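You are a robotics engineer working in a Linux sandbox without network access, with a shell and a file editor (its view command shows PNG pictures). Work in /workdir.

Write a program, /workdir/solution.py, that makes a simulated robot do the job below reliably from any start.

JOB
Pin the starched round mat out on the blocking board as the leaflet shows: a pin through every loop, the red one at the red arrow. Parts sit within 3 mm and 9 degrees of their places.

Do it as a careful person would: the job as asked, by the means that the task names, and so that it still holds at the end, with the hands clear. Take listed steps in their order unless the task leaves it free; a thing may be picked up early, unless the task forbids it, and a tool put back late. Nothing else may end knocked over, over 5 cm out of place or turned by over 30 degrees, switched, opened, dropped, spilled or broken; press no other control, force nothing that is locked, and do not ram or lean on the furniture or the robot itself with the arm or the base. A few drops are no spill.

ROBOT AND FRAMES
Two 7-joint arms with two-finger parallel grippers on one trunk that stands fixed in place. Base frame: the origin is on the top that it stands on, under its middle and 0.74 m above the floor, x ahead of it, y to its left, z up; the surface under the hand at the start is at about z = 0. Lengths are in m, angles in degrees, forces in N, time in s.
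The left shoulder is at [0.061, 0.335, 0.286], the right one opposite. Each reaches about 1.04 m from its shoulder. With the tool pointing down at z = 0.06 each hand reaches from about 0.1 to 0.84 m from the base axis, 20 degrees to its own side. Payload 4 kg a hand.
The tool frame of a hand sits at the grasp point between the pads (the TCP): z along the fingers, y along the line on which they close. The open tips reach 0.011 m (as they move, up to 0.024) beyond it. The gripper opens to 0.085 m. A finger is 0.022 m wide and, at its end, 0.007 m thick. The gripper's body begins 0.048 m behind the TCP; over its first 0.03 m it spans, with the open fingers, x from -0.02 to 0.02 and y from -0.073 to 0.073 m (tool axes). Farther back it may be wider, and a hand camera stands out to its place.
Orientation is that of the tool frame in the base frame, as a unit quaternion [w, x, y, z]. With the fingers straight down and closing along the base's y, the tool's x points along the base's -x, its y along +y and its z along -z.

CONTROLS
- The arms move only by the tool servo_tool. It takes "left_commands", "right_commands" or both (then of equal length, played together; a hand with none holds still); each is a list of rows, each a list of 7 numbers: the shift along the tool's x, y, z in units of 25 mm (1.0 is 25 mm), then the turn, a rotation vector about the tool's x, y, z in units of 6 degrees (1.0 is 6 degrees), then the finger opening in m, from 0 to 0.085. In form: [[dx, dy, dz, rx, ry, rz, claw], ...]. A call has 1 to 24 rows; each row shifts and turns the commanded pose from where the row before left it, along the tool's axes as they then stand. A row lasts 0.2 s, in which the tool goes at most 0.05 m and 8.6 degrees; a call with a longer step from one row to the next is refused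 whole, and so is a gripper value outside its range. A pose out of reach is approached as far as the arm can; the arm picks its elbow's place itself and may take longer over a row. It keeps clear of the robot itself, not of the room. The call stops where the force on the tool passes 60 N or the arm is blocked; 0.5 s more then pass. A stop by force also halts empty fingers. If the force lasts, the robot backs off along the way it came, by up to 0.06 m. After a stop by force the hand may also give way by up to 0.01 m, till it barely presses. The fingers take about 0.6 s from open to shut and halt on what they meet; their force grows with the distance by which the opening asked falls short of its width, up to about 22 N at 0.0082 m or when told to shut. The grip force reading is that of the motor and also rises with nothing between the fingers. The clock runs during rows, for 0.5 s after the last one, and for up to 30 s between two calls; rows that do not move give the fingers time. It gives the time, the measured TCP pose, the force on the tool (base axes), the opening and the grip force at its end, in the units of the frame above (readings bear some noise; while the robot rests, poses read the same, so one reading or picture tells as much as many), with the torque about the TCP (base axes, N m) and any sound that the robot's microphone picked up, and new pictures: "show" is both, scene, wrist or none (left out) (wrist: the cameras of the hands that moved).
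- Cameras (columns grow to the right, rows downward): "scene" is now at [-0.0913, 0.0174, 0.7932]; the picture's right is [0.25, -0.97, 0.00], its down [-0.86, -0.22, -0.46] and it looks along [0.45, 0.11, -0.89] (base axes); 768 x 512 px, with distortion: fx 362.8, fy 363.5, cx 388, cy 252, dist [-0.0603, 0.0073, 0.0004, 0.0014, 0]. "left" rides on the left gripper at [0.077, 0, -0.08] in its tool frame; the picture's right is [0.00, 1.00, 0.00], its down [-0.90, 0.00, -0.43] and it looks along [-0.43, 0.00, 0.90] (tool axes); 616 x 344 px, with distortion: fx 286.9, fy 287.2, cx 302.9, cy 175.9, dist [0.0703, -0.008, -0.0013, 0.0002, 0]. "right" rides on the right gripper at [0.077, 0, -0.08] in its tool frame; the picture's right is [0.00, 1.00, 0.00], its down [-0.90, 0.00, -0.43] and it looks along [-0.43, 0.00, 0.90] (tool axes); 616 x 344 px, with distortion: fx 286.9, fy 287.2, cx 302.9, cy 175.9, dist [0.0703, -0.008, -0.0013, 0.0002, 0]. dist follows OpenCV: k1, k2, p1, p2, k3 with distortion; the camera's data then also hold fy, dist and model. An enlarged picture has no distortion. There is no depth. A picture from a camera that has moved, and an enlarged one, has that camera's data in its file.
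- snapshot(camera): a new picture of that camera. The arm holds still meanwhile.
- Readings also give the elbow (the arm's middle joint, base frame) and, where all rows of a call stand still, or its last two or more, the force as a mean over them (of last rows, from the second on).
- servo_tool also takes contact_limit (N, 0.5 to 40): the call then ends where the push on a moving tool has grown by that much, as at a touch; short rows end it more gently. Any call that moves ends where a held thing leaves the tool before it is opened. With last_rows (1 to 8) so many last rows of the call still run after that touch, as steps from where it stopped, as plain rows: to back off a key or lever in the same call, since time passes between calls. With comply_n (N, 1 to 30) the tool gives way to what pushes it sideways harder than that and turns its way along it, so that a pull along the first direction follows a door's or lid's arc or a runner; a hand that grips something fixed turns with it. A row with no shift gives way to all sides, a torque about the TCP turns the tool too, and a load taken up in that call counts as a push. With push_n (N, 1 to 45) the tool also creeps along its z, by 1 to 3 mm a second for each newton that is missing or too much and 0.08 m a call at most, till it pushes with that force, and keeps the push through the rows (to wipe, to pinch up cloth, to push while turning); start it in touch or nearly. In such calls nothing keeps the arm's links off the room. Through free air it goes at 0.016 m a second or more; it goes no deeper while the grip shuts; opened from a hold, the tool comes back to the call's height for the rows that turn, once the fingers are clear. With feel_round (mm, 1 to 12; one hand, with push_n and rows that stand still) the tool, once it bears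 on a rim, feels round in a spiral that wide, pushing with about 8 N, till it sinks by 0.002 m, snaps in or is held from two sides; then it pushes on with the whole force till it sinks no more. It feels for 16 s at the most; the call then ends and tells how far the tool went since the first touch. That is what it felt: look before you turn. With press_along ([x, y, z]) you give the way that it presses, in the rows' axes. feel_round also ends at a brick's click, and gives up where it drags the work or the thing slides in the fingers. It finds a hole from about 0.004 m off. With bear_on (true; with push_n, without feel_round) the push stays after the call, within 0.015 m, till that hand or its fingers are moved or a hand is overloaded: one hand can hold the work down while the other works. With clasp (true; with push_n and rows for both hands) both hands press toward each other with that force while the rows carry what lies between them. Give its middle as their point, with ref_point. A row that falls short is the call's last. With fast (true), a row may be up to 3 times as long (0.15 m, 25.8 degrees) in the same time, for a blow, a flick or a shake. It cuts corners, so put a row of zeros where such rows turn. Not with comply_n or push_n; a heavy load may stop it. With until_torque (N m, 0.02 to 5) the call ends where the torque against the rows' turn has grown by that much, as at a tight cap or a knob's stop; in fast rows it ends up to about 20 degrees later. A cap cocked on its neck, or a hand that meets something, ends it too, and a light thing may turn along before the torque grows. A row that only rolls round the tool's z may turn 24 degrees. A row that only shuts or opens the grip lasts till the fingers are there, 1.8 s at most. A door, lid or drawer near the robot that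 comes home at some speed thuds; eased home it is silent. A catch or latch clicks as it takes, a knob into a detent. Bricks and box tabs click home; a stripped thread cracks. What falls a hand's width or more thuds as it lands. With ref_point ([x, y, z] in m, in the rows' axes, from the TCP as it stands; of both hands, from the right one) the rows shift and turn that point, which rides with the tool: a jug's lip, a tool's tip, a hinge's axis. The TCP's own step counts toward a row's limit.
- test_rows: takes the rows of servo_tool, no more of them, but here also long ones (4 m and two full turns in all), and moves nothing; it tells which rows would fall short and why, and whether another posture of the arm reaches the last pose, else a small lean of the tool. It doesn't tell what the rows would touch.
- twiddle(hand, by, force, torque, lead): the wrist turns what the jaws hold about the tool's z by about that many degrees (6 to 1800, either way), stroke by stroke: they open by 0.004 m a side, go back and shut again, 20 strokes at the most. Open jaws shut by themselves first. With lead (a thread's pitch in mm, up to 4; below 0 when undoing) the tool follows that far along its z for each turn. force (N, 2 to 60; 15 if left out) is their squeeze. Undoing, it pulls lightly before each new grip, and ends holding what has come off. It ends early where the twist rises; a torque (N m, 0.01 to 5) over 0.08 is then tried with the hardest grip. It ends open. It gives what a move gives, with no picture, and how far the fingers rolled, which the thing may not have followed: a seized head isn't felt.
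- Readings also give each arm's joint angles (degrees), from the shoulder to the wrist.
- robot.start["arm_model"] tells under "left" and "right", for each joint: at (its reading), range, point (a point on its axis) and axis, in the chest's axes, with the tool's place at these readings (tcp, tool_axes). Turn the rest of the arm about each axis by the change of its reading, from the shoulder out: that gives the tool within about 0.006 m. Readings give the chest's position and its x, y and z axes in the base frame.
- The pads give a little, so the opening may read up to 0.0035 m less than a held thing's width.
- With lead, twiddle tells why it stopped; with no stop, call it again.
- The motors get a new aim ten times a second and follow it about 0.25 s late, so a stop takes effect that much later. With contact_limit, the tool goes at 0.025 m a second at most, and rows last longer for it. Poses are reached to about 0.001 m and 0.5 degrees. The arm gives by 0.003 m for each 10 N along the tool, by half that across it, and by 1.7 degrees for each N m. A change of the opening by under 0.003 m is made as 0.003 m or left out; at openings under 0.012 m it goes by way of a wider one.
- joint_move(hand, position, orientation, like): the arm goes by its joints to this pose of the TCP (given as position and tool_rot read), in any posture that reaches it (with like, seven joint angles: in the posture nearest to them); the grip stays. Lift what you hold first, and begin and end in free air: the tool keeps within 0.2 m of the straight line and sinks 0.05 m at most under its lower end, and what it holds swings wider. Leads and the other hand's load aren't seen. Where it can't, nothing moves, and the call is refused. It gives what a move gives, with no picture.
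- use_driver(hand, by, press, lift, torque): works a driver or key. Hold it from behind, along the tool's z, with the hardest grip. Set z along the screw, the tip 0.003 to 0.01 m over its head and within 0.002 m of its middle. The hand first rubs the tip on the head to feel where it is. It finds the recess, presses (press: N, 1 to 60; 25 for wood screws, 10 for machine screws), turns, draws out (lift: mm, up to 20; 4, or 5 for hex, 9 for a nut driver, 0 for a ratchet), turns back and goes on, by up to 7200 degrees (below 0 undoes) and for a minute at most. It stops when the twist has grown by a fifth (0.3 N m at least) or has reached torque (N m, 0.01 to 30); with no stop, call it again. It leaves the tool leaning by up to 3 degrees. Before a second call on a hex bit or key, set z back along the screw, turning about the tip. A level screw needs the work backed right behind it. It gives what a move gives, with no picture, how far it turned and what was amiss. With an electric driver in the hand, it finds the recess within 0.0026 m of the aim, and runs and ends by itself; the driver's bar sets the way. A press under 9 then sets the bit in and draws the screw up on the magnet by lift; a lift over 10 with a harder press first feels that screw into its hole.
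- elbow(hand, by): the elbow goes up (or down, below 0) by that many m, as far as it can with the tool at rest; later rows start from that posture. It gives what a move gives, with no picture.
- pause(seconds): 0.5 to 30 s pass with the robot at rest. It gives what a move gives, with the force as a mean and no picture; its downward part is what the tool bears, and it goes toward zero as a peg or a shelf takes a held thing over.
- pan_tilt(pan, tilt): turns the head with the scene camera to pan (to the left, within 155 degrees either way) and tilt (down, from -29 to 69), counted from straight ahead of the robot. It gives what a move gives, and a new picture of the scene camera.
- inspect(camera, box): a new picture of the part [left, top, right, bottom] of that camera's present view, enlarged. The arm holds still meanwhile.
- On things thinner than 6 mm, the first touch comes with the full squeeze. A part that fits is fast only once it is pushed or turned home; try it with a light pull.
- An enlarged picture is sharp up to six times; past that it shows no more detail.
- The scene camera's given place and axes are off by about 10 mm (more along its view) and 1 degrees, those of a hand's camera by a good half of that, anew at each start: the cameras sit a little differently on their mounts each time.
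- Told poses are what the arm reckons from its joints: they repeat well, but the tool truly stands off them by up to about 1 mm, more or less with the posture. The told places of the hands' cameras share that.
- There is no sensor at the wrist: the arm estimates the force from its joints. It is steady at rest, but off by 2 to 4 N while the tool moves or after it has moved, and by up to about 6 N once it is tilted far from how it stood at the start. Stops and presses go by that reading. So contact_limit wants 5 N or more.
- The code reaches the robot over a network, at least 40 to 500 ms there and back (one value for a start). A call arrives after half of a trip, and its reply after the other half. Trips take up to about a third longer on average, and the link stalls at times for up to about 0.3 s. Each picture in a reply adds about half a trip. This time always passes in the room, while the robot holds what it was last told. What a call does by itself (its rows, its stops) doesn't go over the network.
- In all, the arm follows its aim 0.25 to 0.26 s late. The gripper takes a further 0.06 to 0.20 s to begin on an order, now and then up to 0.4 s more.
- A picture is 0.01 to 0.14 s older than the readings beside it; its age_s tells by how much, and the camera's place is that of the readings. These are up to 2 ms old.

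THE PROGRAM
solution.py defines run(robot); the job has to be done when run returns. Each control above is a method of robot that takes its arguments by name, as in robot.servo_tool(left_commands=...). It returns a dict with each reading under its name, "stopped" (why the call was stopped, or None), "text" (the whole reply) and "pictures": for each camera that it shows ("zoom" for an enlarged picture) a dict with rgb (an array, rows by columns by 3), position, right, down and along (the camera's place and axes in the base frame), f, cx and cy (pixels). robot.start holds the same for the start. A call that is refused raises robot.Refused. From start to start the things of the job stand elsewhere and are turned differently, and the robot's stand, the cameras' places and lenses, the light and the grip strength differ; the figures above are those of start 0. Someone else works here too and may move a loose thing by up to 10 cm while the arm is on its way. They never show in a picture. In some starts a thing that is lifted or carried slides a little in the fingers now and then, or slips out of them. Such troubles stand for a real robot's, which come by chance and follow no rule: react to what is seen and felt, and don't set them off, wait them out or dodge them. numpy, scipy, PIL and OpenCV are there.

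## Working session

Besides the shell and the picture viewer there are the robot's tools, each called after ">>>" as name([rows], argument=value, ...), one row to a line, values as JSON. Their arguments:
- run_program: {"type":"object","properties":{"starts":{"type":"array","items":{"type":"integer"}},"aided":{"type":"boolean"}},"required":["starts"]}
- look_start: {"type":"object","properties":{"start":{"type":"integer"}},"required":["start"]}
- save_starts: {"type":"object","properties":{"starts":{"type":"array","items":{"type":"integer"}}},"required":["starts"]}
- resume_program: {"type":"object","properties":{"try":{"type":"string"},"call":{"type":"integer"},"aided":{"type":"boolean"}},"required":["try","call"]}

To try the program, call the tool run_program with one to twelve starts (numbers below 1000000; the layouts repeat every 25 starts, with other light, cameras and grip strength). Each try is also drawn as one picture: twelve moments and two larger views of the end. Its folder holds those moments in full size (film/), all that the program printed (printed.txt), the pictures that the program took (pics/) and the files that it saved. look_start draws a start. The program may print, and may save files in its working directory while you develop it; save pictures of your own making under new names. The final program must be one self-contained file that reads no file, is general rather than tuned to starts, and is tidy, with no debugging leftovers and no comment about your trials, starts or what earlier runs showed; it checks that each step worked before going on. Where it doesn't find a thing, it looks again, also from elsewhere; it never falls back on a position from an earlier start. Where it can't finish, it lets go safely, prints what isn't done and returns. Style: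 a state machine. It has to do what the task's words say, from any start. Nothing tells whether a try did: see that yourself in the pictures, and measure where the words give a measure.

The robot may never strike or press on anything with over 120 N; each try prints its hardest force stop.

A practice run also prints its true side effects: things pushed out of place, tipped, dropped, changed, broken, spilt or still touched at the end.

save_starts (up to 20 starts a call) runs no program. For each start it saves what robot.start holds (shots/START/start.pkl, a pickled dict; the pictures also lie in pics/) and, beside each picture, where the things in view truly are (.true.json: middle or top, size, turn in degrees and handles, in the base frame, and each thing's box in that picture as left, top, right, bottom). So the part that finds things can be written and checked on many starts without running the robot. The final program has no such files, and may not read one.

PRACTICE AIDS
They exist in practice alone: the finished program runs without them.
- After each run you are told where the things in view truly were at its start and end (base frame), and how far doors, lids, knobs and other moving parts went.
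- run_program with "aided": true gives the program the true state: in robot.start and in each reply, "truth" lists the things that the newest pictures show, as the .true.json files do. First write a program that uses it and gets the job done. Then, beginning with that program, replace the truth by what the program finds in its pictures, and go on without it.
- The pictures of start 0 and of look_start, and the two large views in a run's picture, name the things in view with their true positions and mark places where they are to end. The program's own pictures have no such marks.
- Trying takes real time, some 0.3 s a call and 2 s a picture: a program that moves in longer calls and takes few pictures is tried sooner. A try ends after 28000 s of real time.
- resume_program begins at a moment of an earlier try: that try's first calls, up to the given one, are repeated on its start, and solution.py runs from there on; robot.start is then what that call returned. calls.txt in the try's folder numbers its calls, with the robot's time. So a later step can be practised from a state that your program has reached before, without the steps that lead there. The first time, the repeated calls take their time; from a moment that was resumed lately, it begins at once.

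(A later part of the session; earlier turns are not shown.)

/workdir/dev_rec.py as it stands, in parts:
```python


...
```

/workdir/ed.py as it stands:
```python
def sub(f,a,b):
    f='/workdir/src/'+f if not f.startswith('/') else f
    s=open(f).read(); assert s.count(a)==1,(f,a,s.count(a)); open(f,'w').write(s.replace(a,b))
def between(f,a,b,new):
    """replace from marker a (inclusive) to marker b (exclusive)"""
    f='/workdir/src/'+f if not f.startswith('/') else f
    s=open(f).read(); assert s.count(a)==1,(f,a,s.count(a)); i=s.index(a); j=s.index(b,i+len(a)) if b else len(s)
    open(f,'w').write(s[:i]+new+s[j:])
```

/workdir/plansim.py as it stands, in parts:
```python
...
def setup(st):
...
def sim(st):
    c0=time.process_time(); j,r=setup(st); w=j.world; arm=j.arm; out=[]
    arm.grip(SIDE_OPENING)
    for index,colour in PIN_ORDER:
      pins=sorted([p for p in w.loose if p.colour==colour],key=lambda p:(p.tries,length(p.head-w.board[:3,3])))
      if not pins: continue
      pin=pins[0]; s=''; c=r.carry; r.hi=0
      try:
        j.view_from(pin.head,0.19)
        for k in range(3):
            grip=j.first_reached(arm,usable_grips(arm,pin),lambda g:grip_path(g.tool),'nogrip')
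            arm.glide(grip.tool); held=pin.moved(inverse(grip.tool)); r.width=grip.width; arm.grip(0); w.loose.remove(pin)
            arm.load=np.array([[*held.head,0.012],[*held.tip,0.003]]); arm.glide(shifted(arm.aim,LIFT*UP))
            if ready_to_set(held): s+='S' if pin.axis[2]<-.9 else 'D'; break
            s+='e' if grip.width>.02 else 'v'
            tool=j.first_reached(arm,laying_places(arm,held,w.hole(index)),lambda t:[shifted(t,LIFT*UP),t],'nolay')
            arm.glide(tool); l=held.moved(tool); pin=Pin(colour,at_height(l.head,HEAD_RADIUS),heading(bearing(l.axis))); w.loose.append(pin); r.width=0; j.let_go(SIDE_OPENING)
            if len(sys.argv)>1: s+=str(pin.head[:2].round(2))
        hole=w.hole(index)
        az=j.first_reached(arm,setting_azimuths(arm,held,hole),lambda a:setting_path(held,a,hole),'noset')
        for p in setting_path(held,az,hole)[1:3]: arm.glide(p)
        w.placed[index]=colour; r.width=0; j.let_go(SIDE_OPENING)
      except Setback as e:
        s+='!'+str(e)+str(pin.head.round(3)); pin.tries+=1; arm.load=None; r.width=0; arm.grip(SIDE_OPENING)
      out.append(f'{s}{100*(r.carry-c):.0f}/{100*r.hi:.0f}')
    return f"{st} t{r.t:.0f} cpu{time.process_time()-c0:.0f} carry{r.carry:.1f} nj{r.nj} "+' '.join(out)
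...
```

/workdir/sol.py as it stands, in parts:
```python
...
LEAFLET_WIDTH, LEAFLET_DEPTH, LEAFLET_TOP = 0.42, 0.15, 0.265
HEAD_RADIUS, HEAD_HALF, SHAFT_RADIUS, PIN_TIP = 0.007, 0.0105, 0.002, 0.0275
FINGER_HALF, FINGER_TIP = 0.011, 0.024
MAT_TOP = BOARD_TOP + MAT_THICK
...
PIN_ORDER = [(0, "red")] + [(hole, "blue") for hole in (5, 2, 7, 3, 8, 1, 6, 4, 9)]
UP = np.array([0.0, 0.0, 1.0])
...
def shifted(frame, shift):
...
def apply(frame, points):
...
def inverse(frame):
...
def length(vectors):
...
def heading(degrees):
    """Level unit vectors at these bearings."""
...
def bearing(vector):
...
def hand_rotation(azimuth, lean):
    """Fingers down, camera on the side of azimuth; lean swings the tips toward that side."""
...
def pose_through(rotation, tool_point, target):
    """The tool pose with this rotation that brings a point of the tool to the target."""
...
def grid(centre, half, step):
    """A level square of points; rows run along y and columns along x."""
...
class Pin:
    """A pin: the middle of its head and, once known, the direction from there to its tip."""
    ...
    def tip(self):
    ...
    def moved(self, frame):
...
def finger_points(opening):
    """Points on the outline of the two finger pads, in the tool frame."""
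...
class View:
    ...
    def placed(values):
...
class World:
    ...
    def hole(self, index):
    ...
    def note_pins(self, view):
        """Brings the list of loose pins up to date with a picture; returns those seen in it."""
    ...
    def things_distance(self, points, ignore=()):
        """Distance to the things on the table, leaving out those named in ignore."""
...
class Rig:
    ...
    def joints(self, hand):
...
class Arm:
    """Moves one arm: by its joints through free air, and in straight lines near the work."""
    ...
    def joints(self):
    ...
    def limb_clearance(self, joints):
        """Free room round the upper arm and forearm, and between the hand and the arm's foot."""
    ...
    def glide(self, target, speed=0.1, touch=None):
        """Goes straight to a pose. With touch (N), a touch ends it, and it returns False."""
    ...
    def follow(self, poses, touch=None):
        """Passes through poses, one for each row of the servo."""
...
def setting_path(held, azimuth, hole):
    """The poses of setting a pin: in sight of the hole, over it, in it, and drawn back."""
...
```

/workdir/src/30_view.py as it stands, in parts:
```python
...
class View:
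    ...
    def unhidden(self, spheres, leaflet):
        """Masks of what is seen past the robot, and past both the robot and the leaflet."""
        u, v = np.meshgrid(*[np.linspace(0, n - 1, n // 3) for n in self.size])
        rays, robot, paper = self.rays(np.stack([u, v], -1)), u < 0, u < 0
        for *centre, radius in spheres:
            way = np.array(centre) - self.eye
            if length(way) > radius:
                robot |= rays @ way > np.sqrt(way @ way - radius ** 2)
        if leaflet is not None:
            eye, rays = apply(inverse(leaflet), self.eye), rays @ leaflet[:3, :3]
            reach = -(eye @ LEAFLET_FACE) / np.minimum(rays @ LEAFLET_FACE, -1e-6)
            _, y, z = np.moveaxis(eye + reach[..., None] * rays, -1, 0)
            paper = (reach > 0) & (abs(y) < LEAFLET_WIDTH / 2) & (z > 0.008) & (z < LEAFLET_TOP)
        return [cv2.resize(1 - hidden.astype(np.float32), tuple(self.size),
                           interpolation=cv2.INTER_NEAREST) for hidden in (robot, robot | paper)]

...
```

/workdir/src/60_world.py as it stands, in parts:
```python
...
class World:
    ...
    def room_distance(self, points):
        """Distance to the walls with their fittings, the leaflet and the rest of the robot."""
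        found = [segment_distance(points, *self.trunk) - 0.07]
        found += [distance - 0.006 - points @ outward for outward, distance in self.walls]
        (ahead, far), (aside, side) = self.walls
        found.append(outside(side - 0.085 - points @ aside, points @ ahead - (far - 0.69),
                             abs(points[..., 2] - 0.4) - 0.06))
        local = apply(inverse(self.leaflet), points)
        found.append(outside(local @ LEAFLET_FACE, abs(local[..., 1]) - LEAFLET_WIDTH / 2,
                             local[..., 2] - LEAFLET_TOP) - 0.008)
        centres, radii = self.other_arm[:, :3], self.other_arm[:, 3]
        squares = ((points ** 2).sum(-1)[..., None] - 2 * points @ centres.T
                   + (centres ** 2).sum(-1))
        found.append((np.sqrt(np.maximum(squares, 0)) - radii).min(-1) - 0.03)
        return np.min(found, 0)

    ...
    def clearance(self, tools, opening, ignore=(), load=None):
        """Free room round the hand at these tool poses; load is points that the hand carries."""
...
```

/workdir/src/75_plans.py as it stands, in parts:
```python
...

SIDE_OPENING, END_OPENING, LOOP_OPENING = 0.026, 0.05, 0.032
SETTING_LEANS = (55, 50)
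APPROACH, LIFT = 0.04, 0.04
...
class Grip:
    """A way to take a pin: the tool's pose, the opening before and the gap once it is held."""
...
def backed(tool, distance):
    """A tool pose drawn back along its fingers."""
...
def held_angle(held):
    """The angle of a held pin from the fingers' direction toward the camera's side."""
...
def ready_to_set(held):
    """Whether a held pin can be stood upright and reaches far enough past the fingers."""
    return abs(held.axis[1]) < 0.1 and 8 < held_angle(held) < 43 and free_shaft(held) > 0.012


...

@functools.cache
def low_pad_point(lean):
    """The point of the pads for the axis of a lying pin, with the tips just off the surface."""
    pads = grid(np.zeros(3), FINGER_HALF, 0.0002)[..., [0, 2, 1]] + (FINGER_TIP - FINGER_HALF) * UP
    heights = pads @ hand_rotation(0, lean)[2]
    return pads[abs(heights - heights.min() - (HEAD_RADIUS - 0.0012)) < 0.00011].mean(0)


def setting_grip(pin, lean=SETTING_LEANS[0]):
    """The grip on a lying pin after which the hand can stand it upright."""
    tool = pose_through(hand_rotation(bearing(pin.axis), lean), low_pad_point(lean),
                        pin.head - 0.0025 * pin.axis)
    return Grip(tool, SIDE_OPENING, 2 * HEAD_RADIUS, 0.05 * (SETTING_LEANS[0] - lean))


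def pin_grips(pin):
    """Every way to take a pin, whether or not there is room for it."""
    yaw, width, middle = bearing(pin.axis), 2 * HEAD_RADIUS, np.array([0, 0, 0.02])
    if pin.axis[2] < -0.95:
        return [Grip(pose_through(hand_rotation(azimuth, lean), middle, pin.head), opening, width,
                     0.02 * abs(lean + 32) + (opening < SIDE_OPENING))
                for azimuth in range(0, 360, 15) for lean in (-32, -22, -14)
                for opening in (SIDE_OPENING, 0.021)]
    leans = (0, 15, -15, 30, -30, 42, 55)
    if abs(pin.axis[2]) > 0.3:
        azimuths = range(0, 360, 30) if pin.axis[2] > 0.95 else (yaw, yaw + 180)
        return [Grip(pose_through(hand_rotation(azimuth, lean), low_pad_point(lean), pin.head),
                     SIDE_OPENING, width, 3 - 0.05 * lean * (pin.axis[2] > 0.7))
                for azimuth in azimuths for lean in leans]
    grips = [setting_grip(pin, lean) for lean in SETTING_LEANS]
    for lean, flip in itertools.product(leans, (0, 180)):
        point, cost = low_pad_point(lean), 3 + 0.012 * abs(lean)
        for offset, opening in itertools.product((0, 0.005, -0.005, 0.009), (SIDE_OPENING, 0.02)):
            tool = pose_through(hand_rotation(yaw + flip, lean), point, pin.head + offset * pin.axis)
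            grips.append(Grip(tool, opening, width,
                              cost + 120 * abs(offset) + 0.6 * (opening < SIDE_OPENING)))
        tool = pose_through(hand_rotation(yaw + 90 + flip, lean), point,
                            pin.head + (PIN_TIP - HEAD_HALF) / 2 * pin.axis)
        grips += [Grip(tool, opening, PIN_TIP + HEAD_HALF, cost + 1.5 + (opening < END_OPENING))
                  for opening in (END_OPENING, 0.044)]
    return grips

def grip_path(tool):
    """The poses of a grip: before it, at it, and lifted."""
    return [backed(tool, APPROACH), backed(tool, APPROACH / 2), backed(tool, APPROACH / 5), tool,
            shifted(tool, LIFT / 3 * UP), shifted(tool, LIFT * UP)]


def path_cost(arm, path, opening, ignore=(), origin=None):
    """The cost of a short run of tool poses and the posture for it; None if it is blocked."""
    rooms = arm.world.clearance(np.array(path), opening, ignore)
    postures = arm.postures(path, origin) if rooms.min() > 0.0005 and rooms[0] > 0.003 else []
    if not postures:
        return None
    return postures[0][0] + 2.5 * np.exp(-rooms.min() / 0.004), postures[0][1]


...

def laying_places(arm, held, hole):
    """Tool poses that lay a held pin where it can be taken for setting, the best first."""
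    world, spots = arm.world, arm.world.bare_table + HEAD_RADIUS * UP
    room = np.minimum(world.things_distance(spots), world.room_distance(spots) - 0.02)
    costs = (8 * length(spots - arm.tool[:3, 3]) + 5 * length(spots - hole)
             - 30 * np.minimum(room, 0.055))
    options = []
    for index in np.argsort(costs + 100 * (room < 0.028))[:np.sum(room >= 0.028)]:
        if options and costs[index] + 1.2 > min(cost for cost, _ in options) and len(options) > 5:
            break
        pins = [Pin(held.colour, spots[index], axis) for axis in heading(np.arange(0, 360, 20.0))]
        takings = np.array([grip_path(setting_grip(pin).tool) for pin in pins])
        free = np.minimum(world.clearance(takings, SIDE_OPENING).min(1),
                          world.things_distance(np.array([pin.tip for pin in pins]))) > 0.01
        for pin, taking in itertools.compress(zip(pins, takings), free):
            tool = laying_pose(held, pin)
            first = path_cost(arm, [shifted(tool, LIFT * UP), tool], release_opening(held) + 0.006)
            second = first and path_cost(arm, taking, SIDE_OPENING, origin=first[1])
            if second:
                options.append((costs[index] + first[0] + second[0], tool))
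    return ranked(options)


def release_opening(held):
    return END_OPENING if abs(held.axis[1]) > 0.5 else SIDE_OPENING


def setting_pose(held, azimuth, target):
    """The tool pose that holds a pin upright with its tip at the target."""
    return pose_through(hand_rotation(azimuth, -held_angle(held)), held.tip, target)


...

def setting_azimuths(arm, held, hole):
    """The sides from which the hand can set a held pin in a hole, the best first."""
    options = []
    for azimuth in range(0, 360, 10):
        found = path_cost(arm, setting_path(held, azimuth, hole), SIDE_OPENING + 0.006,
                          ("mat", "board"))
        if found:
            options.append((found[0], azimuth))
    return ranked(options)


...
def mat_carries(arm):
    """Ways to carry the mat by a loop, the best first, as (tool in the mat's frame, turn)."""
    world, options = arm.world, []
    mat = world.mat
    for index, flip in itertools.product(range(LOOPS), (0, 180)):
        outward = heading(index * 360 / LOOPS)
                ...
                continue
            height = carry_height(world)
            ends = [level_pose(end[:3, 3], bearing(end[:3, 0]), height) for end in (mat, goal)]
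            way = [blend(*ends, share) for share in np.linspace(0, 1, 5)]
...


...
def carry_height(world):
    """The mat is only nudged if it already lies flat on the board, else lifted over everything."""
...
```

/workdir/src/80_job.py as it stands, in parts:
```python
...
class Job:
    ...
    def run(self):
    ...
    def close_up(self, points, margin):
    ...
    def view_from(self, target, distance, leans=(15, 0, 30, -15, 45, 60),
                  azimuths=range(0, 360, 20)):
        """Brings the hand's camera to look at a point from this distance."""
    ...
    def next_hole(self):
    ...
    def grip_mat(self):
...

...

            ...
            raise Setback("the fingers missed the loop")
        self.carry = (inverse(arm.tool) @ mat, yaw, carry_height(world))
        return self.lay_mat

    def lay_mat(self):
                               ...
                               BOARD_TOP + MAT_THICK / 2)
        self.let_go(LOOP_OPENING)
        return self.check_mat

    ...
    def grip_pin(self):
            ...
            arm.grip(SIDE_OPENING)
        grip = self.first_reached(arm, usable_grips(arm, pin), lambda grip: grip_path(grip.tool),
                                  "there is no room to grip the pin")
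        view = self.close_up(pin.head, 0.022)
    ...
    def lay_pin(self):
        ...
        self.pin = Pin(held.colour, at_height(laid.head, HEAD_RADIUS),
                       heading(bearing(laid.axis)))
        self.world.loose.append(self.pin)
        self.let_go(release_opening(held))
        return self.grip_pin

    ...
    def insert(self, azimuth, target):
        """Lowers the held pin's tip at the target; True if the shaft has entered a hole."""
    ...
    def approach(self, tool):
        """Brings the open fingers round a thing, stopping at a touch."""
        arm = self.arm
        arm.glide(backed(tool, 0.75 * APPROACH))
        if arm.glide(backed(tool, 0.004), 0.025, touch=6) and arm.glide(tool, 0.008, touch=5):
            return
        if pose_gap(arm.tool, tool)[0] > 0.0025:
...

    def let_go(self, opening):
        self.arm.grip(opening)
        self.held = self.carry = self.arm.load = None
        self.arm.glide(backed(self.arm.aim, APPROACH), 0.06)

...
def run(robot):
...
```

View /workdir/pics/m1.png

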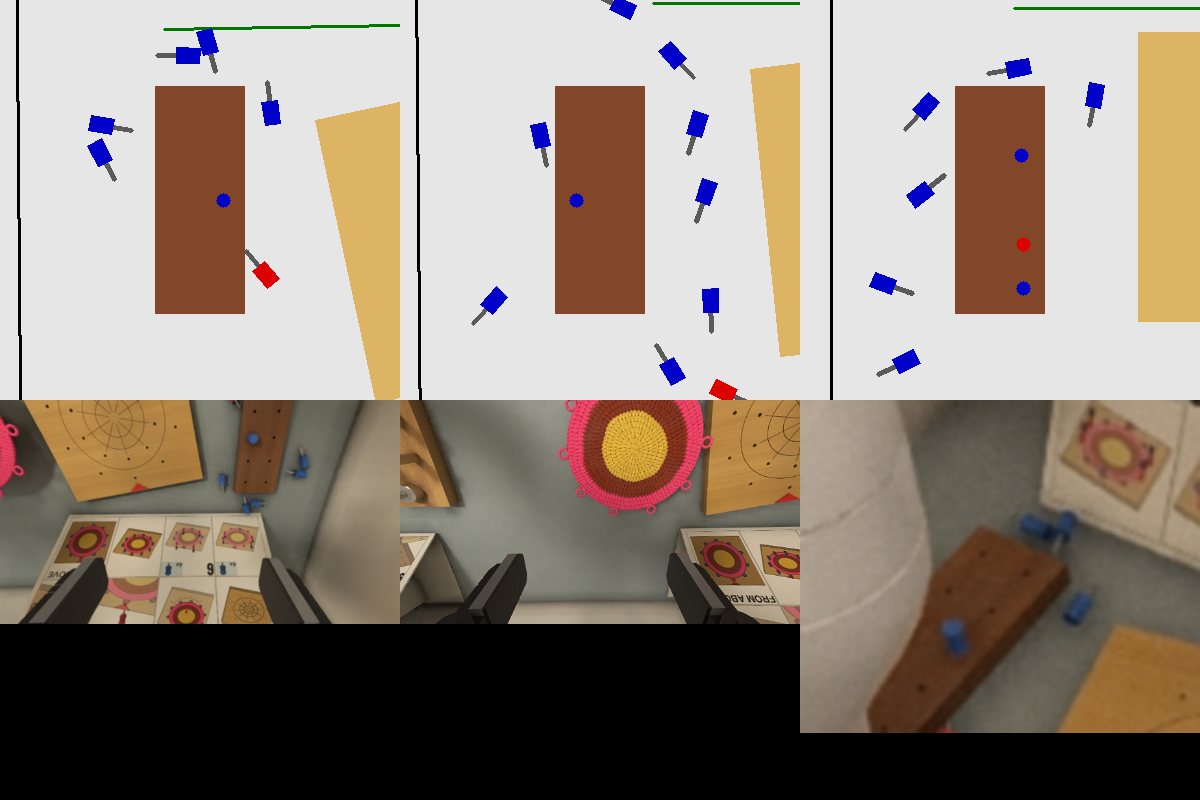

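```bash
cd /workdir && python3 - <<'E'
from ed import *
sub('30_view.py','(z > 0.008)','(z > 0.016)')
sub('60_world.py','local[..., 2] - LEAFLET_TOP) - 0.008)','local[..., 2] - LEAFLET_TOP) - 0.003)')
sub('75_plans.py','''SIDE_OPENING, END_OPENING, LOOP_OPENING = 0.026, 0.05, 0.032
SETTING_LEANS = (55, 50)''','''SIDE_OPENING, LOOP_OPENING = 0.026, 0.032
SETTING_LEANS = (50, 55, 45)
DETOUR = 6''')
sub('75_plans.py','8 < held_angle(held) < 43','8 < held_angle(held) < 50')
between('75_plans.py','@functools.cache','def grip_path(','''@functools.cache
def pad_chord(lean):
    """The middle and the half length of the line along which the pads meet a lying pin's axis."""
    pads = grid(np.zeros(3), FINGER_HALF, 0.0002)[..., [0, 2, 1]] + (FINGER_TIP - FINGER_HALF) * UP
    heights = pads @ hand_rotation(0, lean)[2]
    chord = pads[abs(heights - heights.min() - (HEAD_RADIUS - 0.0012)) < 0.00011]
    return chord.mean(0), length(chord - chord.mean(0)).max()


def setting_grip(pin, lean):
    """The grip on a lying pin after which the hand can stand it upright."""
    tool = pose_through(hand_rotation(bearing(pin.axis), lean), pad_chord(lean)[0],
                        pin.head - 0.0025 * pin.axis)
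    return Grip(tool, SIDE_OPENING, 2 * HEAD_RADIUS, 0.1 * SETTING_LEANS.index(lean))


def grips_across(pin, lean, flip):
    """Tool poses that take a lying pin's head by its sides, as (pose, width, cost)."""
    point, half = pad_chord(lean)
    for offset, roll in itertools.product(np.arange(-3, 4) * 0.0047, (0, 12, -12)):
        if HEAD_HALF + half - abs(offset) > 0.006 and not (roll and lean > 20):
            rotation = (Rotation.from_rotvec(roll * pin.axis, degrees=True).as_matrix()
                        @ hand_rotation(bearing(pin.axis) + flip, lean))
            middle = pin.head + offset * pin.axis + 0.00031 * abs(roll) * UP
            yield (pose_through(rotation, point, middle), 2 * HEAD_RADIUS,
                   (offset / 0.011) ** 2 + abs(roll) / 6)


def grips_along(pin, lean, flip):
    """Tool poses that take a lying pin by its ends, or its head by the rims beside the shaft."""
    point, half = pad_chord(lean)
    azimuth, middle = bearing(pin.axis) + 90 + flip, (pin.head - HEAD_HALF * pin.axis + pin.tip) / 2
    for offset, skew in itertools.product((0, 0.0035, -0.0035, 0.007, -0.007), (0, 12, -12)):
        aim = middle + offset * heading(azimuth + skew)
        if abs((pin.tip - aim) @ heading(azimuth + skew)) < half - 0.003:
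            yield (pose_through(hand_rotation(azimuth + skew, lean), point, aim),
                   PIN_TIP + HEAD_HALF, 1.2 + 60 * abs(offset) + abs(skew) / 12)
    for side in (-1, 1) if lean == 0 else ():
        aim = pin.head + side * (FINGER_HALF + 0.0035) * heading(azimuth)
        yield pose_through(hand_rotation(azimuth, lean), point, aim), 2 * HEAD_HALF, 3.2


def pin_grips(pin):
    """Every way to take a pin, whether or not there is room for it."""
    leans, yaw, width = (0, 15, -15, 30, -30, 42, 55), bearing(pin.axis), 2 * HEAD_RADIUS
    grips = []
    if pin.axis[2] < -0.95:
        holds = [(pose_through(hand_rotation(azimuth, lean), 0.02 * UP, pin.head), width,
                  0.02 * abs(lean + 32))
                 for azimuth in range(0, 360, 15) for lean in (-32, -22, -14)]
    elif abs(pin.axis[2]) > 0.3:
        holds = [(pose_through(hand_rotation(azimuth, lean), pad_chord(lean)[0], pin.head), width,
                  -0.05 * lean * (pin.axis[2] > 0.7))
                 for azimuth in (range(0, 360, 30) if pin.axis[2] > 0.95 else (yaw, yaw + 180))
                 for lean in leans]
    else:
        grips = [setting_grip(pin, lean) for lean in SETTING_LEANS]
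        holds = [(tool, width, cost + 0.012 * abs(lean))
                 for kind, lean, flip in itertools.product((grips_across, grips_along), leans,
                                                           (0, 180))
                 for tool, width, cost in kind(pin, lean, flip)]
    return grips + [Grip(tool, width + spare, width, DETOUR + cost + 0.7 * (spare < 0.01))
                    for tool, width, cost in holds for spare in (0.012, 0.006)]


''')
between('75_plans.py','def path_cost(','def laying_places(','''def crowding(room):
    """What it costs to work with so little free room."""
    room = np.maximum(room, 0)
    return 2.5 * np.exp(-room / 0.004) + 9 * np.exp(-room / 0.001)


def path_cost(arm, path, opening, ignore=(), origin=None):
    """The cost of a short run of tool poses and the posture for it; None if it is blocked."""
    rooms = arm.world.clearance(np.array(path), opening, ignore)
    postures = arm.postures(path, origin) if rooms.min() > 0 and rooms[0] > 0.003 else []
    return (postures[0][0] + crowding(rooms.min()), postures[0][1]) if postures else None


def ranked(options):
    return [option for _, option in sorted(options, key=lambda entry: entry[0])]


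def usable_grips(arm, pin):
    """The grips on a pin for which there is room, the best first; retries vary the order."""
    grips, options = pin_grips(pin), []
    bounds = [grip.cost + (pin.tries - 1) * arm.random.uniform()
              + crowding(arm.world.clearance(grip.tool, grip.opening, [pin])) for grip in grips]
    for index in np.argsort(bounds):
        grip = grips[index]
        if len(options) >= 5 and bounds[index] > min(cost for cost, _ in options):
            break
        found = path_cost(arm, grip_path(grip.tool), grip.opening, [pin])
        if found:
            room = arm.world.clearance(grip.tool, grip.opening, [pin])
            options.append((bounds[index] - crowding(room) + found[0], grip))
    return ranked(options)


def laying_pose(held, pin):
    """The tool pose that lays a held pin on the table where the given pin lies."""
    level = np.clip(np.copysign(90, held_angle(held)) - held_angle(held), -35, 57)
    lean = level if abs(held.axis[1]) < 0.5 else 0
    azimuth = bearing(pin.axis) - bearing(hand_rotation(0, lean) @ held.axis)
    tool = pose_through(hand_rotation(azimuth, lean), held.head, pin.head)
    laid = held.moved(tool)
    lowest = min(apply(tool, finger_points(0.014))[:, 2].min(), laid.tip[2],
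                 laid.head[2] - HEAD_RADIUS - HEAD_HALF * abs(laid.axis[2]))
    return shifted(tool, (0.0005 - lowest) * UP)


''')
sub('75_plans.py','''        pins = [Pin(held.colour, spots[index], axis) for axis in heading(np.arange(0, 360, 20.0))]
        takings = np.array([grip_path(setting_grip(pin).tool) for pin in pins])''','''        pins = [Pin(held.colour, spots[index], axis) for axis in heading(np.arange(0, 360, 20.0))]
        takings = np.array([grip_path(setting_grip(pin, min(SETTING_LEANS)).tool) for pin in pins])''')
sub('75_plans.py','release_opening(held) + 0.006)','arm.gap + 0.018)')
between('75_plans.py','def release_opening','def setting_pose','')
sub('80_job.py','self.let_go(release_opening(held))','self.let_go(arm.gap + 0.012)')
sub('/workdir/plansim.py','''        j.view_from(pin.head,0.19)
''','''        j.view_from(pin.head,0.19); pin.tries+=1
''')
sub('/workdir/plansim.py',"heading(bearing(l.axis)));","heading(bearing(l.axis)),1);")
sub('/workdir/plansim.py',"Pool(8)","Pool(2)")
E
./build.sh dev_rec.py dev_trace.py; export OMP_NUM_THREADS=1 OPENBLAS_NUM_THREADS=1; python3 -m cProfile -o /tmp/prof -c "" 2>/dev/null; cat > /tmp/a.py <<'E'
import sys; sys.path.insert(0,'/workdir'); sys.argv.append('x')
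from plansim import *
import cProfile,pstats
cProfile.run('print(sim(7))','/tmp/prof'); pstats.Stats('/tmp/prof').sort_stats('cumtime').print_stats(18)
E
(python3 /tmp/a.py | cut -c1-400 | grep -v '^$' | head -26) & python3 - <<'E'
import sys; sys.argv.append('x')
from plansim import *
for s in (11,3): print(sim(s))
E
wait
```

```text
7 t566 cpu64 carry6.5 nj28 v[0.24 0.54]D45/10 e[0.16 0.64]D81/10 S28/10 D45/11 !nogrip[0.467 0.618 0.007]0/0 v[0.24 0.54]D73/10 v[0.13 0.66]D59/10 v[0.16 0.6 ]D77/13 v[0.16 0.6 ]D75/10 v[0.48 0.16]D172/19
Sun Jan  3 00:48:08 2027    /tmp/prof
         38615714 function calls (38615679 primitive calls) in 64.717 seconds
   Ordered by: cumulative time
   List reduced from 450 to 18 due to restriction <18>
   ncalls  tottime  percall  cumtime  percall filename:lineno(function)
        1    0.000    0.000   64.719   64.719 {built-in method builtins.exec}
        1    0.000    0.000   64.719   64.719 <string>:1(<module>)
        1    0.005    0.005   64.719   64.719 /workdir/plansim.py:42(sim)
        7    0.086    0.012   39.100    5.586 /workdir/sol.py:1448(laying_places)
     6729    0.032    0.000   35.423    0.005 /workdir/sol.py:1409(path_cost)
     6247    0.284    0.000   29.547    0.005 /workdir/sol.py:1125(postures)
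    18599    0.609    0.000   28.618    0.002 /workdir/sol.py:996(clearance)
    18068    4.605    0.000   22.847    0.001 /workdir/sol.py:252(refine)
    19135    1.265    0.000   18.329    0.001 /workdir/sol.py:972(things_distance)
   351948    6.806    0.000   13.160    0.000 /workdir/sol.py:142(segment_distance)
       17    0.048    0.003   12.336    0.726 /workdir/sol.py:1420(usable_grips)
    31679    6.414    0.000   11.137    0.000 /workdir/sol.py:956(room_distance)
     6247    1.320    0.000    9.436    0.002 /workdir/sol.py:267(postures)
       45    0.000    0.000    6.898    0.153 /workdir/sol.py:1582(first_reached)
       44    0.001    0.000    6.895    0.157 /workdir/sol.py:1216(travel)
  1280328    6.202    0.000    6.202    0.000 {method 'reduce' of 'numpy.ufunc' objects}
    13073    0.292    0.000    6.151    0.000 /workdir/sol.py:1110(limb_clearance)
   424029    0.358    0.000    6.035    0.000 /workdir/sol.py:75(length)
11 t573 cpu38 carry5.1 nj23 D33/10 S!noset[0.389 0.526 0.032]4/9 D29/10 S51/12 S34/10 D53/13 v[0.21 0.61]D60/10 e[0.24 0.63]D121/14 e[0.38 0.64]D58/10 v[0.44 0.63]D69/10
3 t603 cpu39 carry7.6 nj23 S33/10 e[0.16 0.01]D138/13 e[0.5  0.46]D63/10 S45/12 e[0.5  0.46]D70/13 D57/13 v[ 0.4  -0.05]D171/36 D60/16 D31/11 v[ 0.42 -0.05]D90/10
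```

```bash
cd /workdir && export OMP_NUM_THREADS=1 OPENBLAS_NUM_THREADS=1; cat > /tmp/a.py <<'E'
import sys; sys.path.insert(0,'/workdir')
from plansim import *
from topdown import draw
from replay import sheet
np.set_printoptions(precision=3,suppress=True,linewidth=200)
j,r=setup(11); w=j.world; arm=j.arm; print(arm.shape.limits.T)
held=Pin('blue',np.array([0,0,.02]),np.array([np.sin(.558),0,np.cos(.558)])); w.placed[0]='red'; print(w.hole(5))
for az in range(0,360,30):
    p=setting_path(held,az,w.hole(5)); print(az,w.clearance(np.array(p),.032,('mat','board')),len(arm.shape.postures(p[0])),len(arm.shape.postures(p[2])),[(round(c,1),q.round()) for c,q in arm.postures(p)[:1]])
j,r=setup(3); w=j.world; arm=j.arm; w.loose=[p for p in w.loose if p.axis[2]>-.5 and p.head[1]>.47]
for sp in ([.35,.45],[.3,.3],[.25,.45]):
  print(sp)
  for az in range(0,360,30):
    p=grip_path(setting_grip(Pin('b',np.r_[sp,.007],heading(az)),45).tool); print(' ',az,w.clearance(np.array(p),.026).min().round(3),len(arm.shape.postures(p[0])),len(arm.shape.postures(p[3])),[(round(c,1),q.round()) for c,q in arm.postures(p)[:1]])
E
python3 /tmp/a.py
```

```text
[[-175. -126. -175.    2. -175. -117. -175.]
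 [ 175.  126.  175.  145.  175.  117.  175.]]
[0.235 0.321 0.02 ]
0 [0.108 0.094 0.058 0.077] 9 9 [(np.float64(0.8), array([  2.,  28.,   0., 131.,  -1.,  53.,  -0.]))]
30 [0.108 0.1   0.058 0.092] 8 9 [(np.float64(1.0), array([-11.,  27.,   0., 133., -13.,  51.,  -8.]))]
60 [0.108 0.1   0.058 0.092] 9 8 [(np.float64(1.5), array([-24.,  25.,   1., 139., -26.,  46., -13.]))]
90 [0.108 0.1   0.058 0.092] 0 0 []
120 [0.108 0.1   0.058 0.092] 0 0 []
150 [0.108 0.1   0.058 0.092] 0 0 []
180 [0.108 0.1   0.058 0.092] 0 0 []
210 [0.108 0.1   0.058 0.092] 0 0 []
240 [0.108 0.1   0.058 0.092] 0 0 []
270 [0.108 0.1   0.058 0.092] 0 3 []
300 [0.108 0.097 0.058 0.078] 9 8 [(np.float64(1.4), array([ 28.,  25.,   1., 138.,  23.,  47.,  13.]))]
330 [0.108 0.1   0.058 0.088] 8 9 [(np.float64(0.9), array([ 15.,  27.,   0., 133.,  10.,  52.,   7.]))]
[0.35, 0.45]
  0 0.007 0 0 []
  30 0.006 0 0 []
  60 0.005 0 0 []
  90 0.007 8 9 [(np.float64(1.4), array([  48.,   48.,   31.,  131.,   39.,   30., -150.]))]
  120 0.005 9 9 [(np.float64(0.7), array([  34.,   52.,   31.,  110.,   13.,   53., -139.]))]
  150 0.006 8 8 [(np.float64(0.8), array([  19.,   57.,   30.,   93.,    0.,   72., -143.]))]
  180 0.007 10 9 [(np.float64(1.1), array([   4.,   61.,   30.,   82.,  -10.,   86., -152.]))]
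  210 -0.072 8 8 []
  240 -0.157 8 9 []
  270 -0.188 8 8 []
  300 -0.157 9 9 []
  330 -0.072 3 3 []
[0.3, 0.3]
  0 -0.007 0 0 []
  30 -0.006 0 0 []
  60 -0.004 9 8 [(np.float64(2.3), array([ 45.,  49., -29., 138.,  65.,  62., 163.]))]
  90 0.0 9 9 [(np.float64(1.0), array([  72.,   49.,   31.,  121.,   11.,   48., -144.]))]
  120 -0.004 9 9 [(np.float64(0.7), array([  54.,   53.,   30.,  107.,   -1.,   64., -146.]))]
  150 -0.007 8 9 [(np.float64(0.8), array([  38.,   55.,   30.,   98.,  -10.,   75., -153.]))]
  180 -0.007 8 8 [(np.float64(1.1), array([  22.,   56.,   30.,   96.,  -20.,   81., -161.]))]
  210 -0.003 9 8 [(np.float64(1.4), array([  7.,  54.,  30., 102., 150., -80.,  11.]))]
  240 -0.007 8 9 []
  270 -0.038 9 9 []
  300 -0.007 0 0 []
  330 -0.003 0 0 []
[0.25, 0.45]
  0 0.018 0 0 []
  30 0.015 0 0 []
  60 0.011 0 0 []
  90 0.007 0 0 []
  120 0.014 9 9 [(np.float64(1.2), array([  40.,   48.,   31.,  129.,   15.,   41., -146.]))]
  150 0.008 9 8 [(np.float64(0.7), array([  22.,   51.,   31.,  114.,    2.,   58., -145.]))]
  180 0.008 8 9 [(np.float64(0.9), array([   5.,   54.,   30.,  104.,   -8.,   70., -150.]))]
  210 -0.072 8 8 []
  240 -0.157 9 9 []
  270 -0.188 9 8 []
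  300 -0.157 9 9 []
  330 -0.072 0 0 []
```

```bash
cd /workdir && export OMP_NUM_THREADS=1 OPENBLAS_NUM_THREADS=1; cat > /tmp/a.py <<'E'
import sys; sys.path.insert(0,'/workdir')
from plansim import *
import sol
np.set_printoptions(precision=3,suppress=True,linewidth=200)
r0=Arm.route
def route(self,goal):
    w=r0(self,goal)
    if w is None:
        q=np.linspace(self.joints,goal,12); print('fail',self.joints.round(),goal.round(),self.clearance(q),self.limb_clearance(q)); raise SystemExit
    return w
Arm.route=route
s0=sol.setting_azimuths
import plansim
def sa(arm,held,hole):
    r=s0(arm,held,hole); print(held_angle(held),r); return r
plansim.setting_azimuths=sa
sol.PIN_ORDER[2:]=[]
print(sim(11))
E
python3 /tmp/a.py
```

```text
40.00000000000001 [270, 90, 280, 80, 260, 100, 70, 290, 60, 300, 110, 250, 240, 50, 310, 120, 230, 220, 130]
13.999999999999998 []
11 t78 cpu5 carry0.4 nj1 D33/10 S!noset[0.389 0.526 0.032]4/9
```

```bash
cd /workdir && python3 - <<'E'
from ed import *
sub('75_plans.py','Grip(tool, width + spare, width, DETOUR + cost + 0.7','Grip(tool, width + spare, width, cost + 0.7')
between('75_plans.py','def usable_grips(','def laying_pose(','''def usable_grips(arm, pin, hole):
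    """The grips on a pin for which there is room, the best first; retries vary the order."""
    settable, candidates, options = {}, [], []
    for grip in pin_grips(pin):
        room, held = arm.world.clearance(grip.tool, grip.opening, [pin]), pin.moved(inverse(grip.tool))
        if room <= 0:
            continue
        angle = round(held_angle(held)) if ready_to_set(held) else None
        if angle is not None and angle not in settable:
            settable[angle] = bool(setting_azimuths(arm, held, hole, 30))
        cost = grip.cost + DETOUR * (not settable.get(angle)) + (pin.tries - 1) * arm.random.uniform()
        candidates.append((cost + crowding(room), (cost, room, grip)))
    for cost, room, grip in ranked(candidates):
        if len(options) >= 5 and cost + crowding(room) > min(total for total, _ in options):
            break
        found = path_cost(arm, grip_path(grip.tool), grip.opening, [pin])
        if found:
            options.append((cost + found[0], grip))
    return ranked(options)


''')
sub('75_plans.py','def setting_azimuths(arm, held, hole):','def setting_azimuths(arm, held, hole, step=10):')
sub('75_plans.py','for azimuth in range(0, 360, 10):','for azimuth in range(0, 360, step):')
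sub('75_plans.py','''        free = np.minimum(world.clearance(takings, SIDE_OPENING).min(1),
                          world.things_distance(np.array([pin.tip for pin in pins]))) > 0.01''','''        free = ((world.clearance(takings[:, [0, 3]], SIDE_OPENING + 0.01).min(1) > 0.004)
                & (world.things_distance(np.array([pin.tip for pin in pins])) > 0.01))''')
sub('80_job.py','usable_grips(arm, pin), lambda grip: grip_path(grip.tool),\n                                  "there','usable_grips(arm, pin, world.hole(self.next_hole()[0])),\n                                  lambda grip: grip_path(grip.tool), "there')
sub('/workdir/plansim.py','usable_grips(arm,pin)','usable_grips(arm,pin,w.hole(index))')
# gentler mat release, relative nudge
sub('80_job.py','''        self.let_go(LOOP_OPENING)
        return self.check_mat''','''        self.let_go(arm.gap + 0.0045)
        return self.check_mat''')
sub('80_job.py','''        self.carry = (inverse(arm.tool) @ mat, yaw, carry_height(world))''','''        height = carry_height(world)
        self.carry = (inverse(arm.tool) @ (mat if height > MAT_TOP else world.mat), yaw, height)''')
sub('80_job.py','''        self.arm.grip(opening)
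        self.held = self.carry = self.arm.load = None
        self.arm.glide(backed(self.arm.aim, APPROACH), 0.06)''','''        arm = self.arm
        arm.grip(opening)
        self.held = self.carry = arm.load = None
        arm.follow([backed(arm.aim, APPROACH * share ** 2) for share in np.linspace(0.1, 1, 9)])''')
sub('80_job.py','''                       heading(bearing(laid.axis)))
        self.world.loose.append(self.pin)
        self.let_go(arm.gap + 0.012)
        return self.grip_pin''','''                       heading(bearing(laid.axis)), tries=1)
        self.world.loose.append(self.pin)
        self.let_go(arm.gap + 0.008)
        if self.pin in self.world.note_pins(self.close_up(self.pin.head, 0.035)):
            return self.inspect_pin if self.pin.axis is None else self.grip_pin
        return self.inspect_pin''')
E
./build.sh dev_rec.py dev_trace.py; export OMP_NUM_THREADS=1 OPENBLAS_NUM_THREADS=1; python3 plansim.py 3 11 24 0
```

```text
3 t616 cpu38 carry7.2 nj25 S33/10 e[0.16 0.01]D101/11 e[0.5  0.46]D63/10 S45/12 e[0.5  0.44]D115/19 D57/13 v[ 0.4  -0.05]D117/14 D60/16 D39/11 v[ 0.42 -0.05]D90/10
11 t594 cpu38 carry5.1 nj29 D33/10 S41/10 D29/10 S51/12 S34/10 D50/12 v[0.21 0.61]D60/10 e[0.24 0.63]D71/13 e[0.38 0.64]D58/10 v[0.44 0.63]D80/11
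24 t460 cpu54 carry4.5 nj6 S38/11 D47/10 S26/10 S47/12 S33/10 v[ 0.28 -0.04]D81/11 S32/10 D93/26 v[0.06 0.16]!nogrip[0.06  0.163 0.007]53/8 !nogrip[0.06  0.163 0.007]0/0
0 t594 cpu23 carry6.6 nj23 D46/10 D87/28 v[0.4  0.28]D45/10 D45/13 S33/10 S47/13 D59/11 D69/26 D47/10 e[0.53 0.42]D182/14
```

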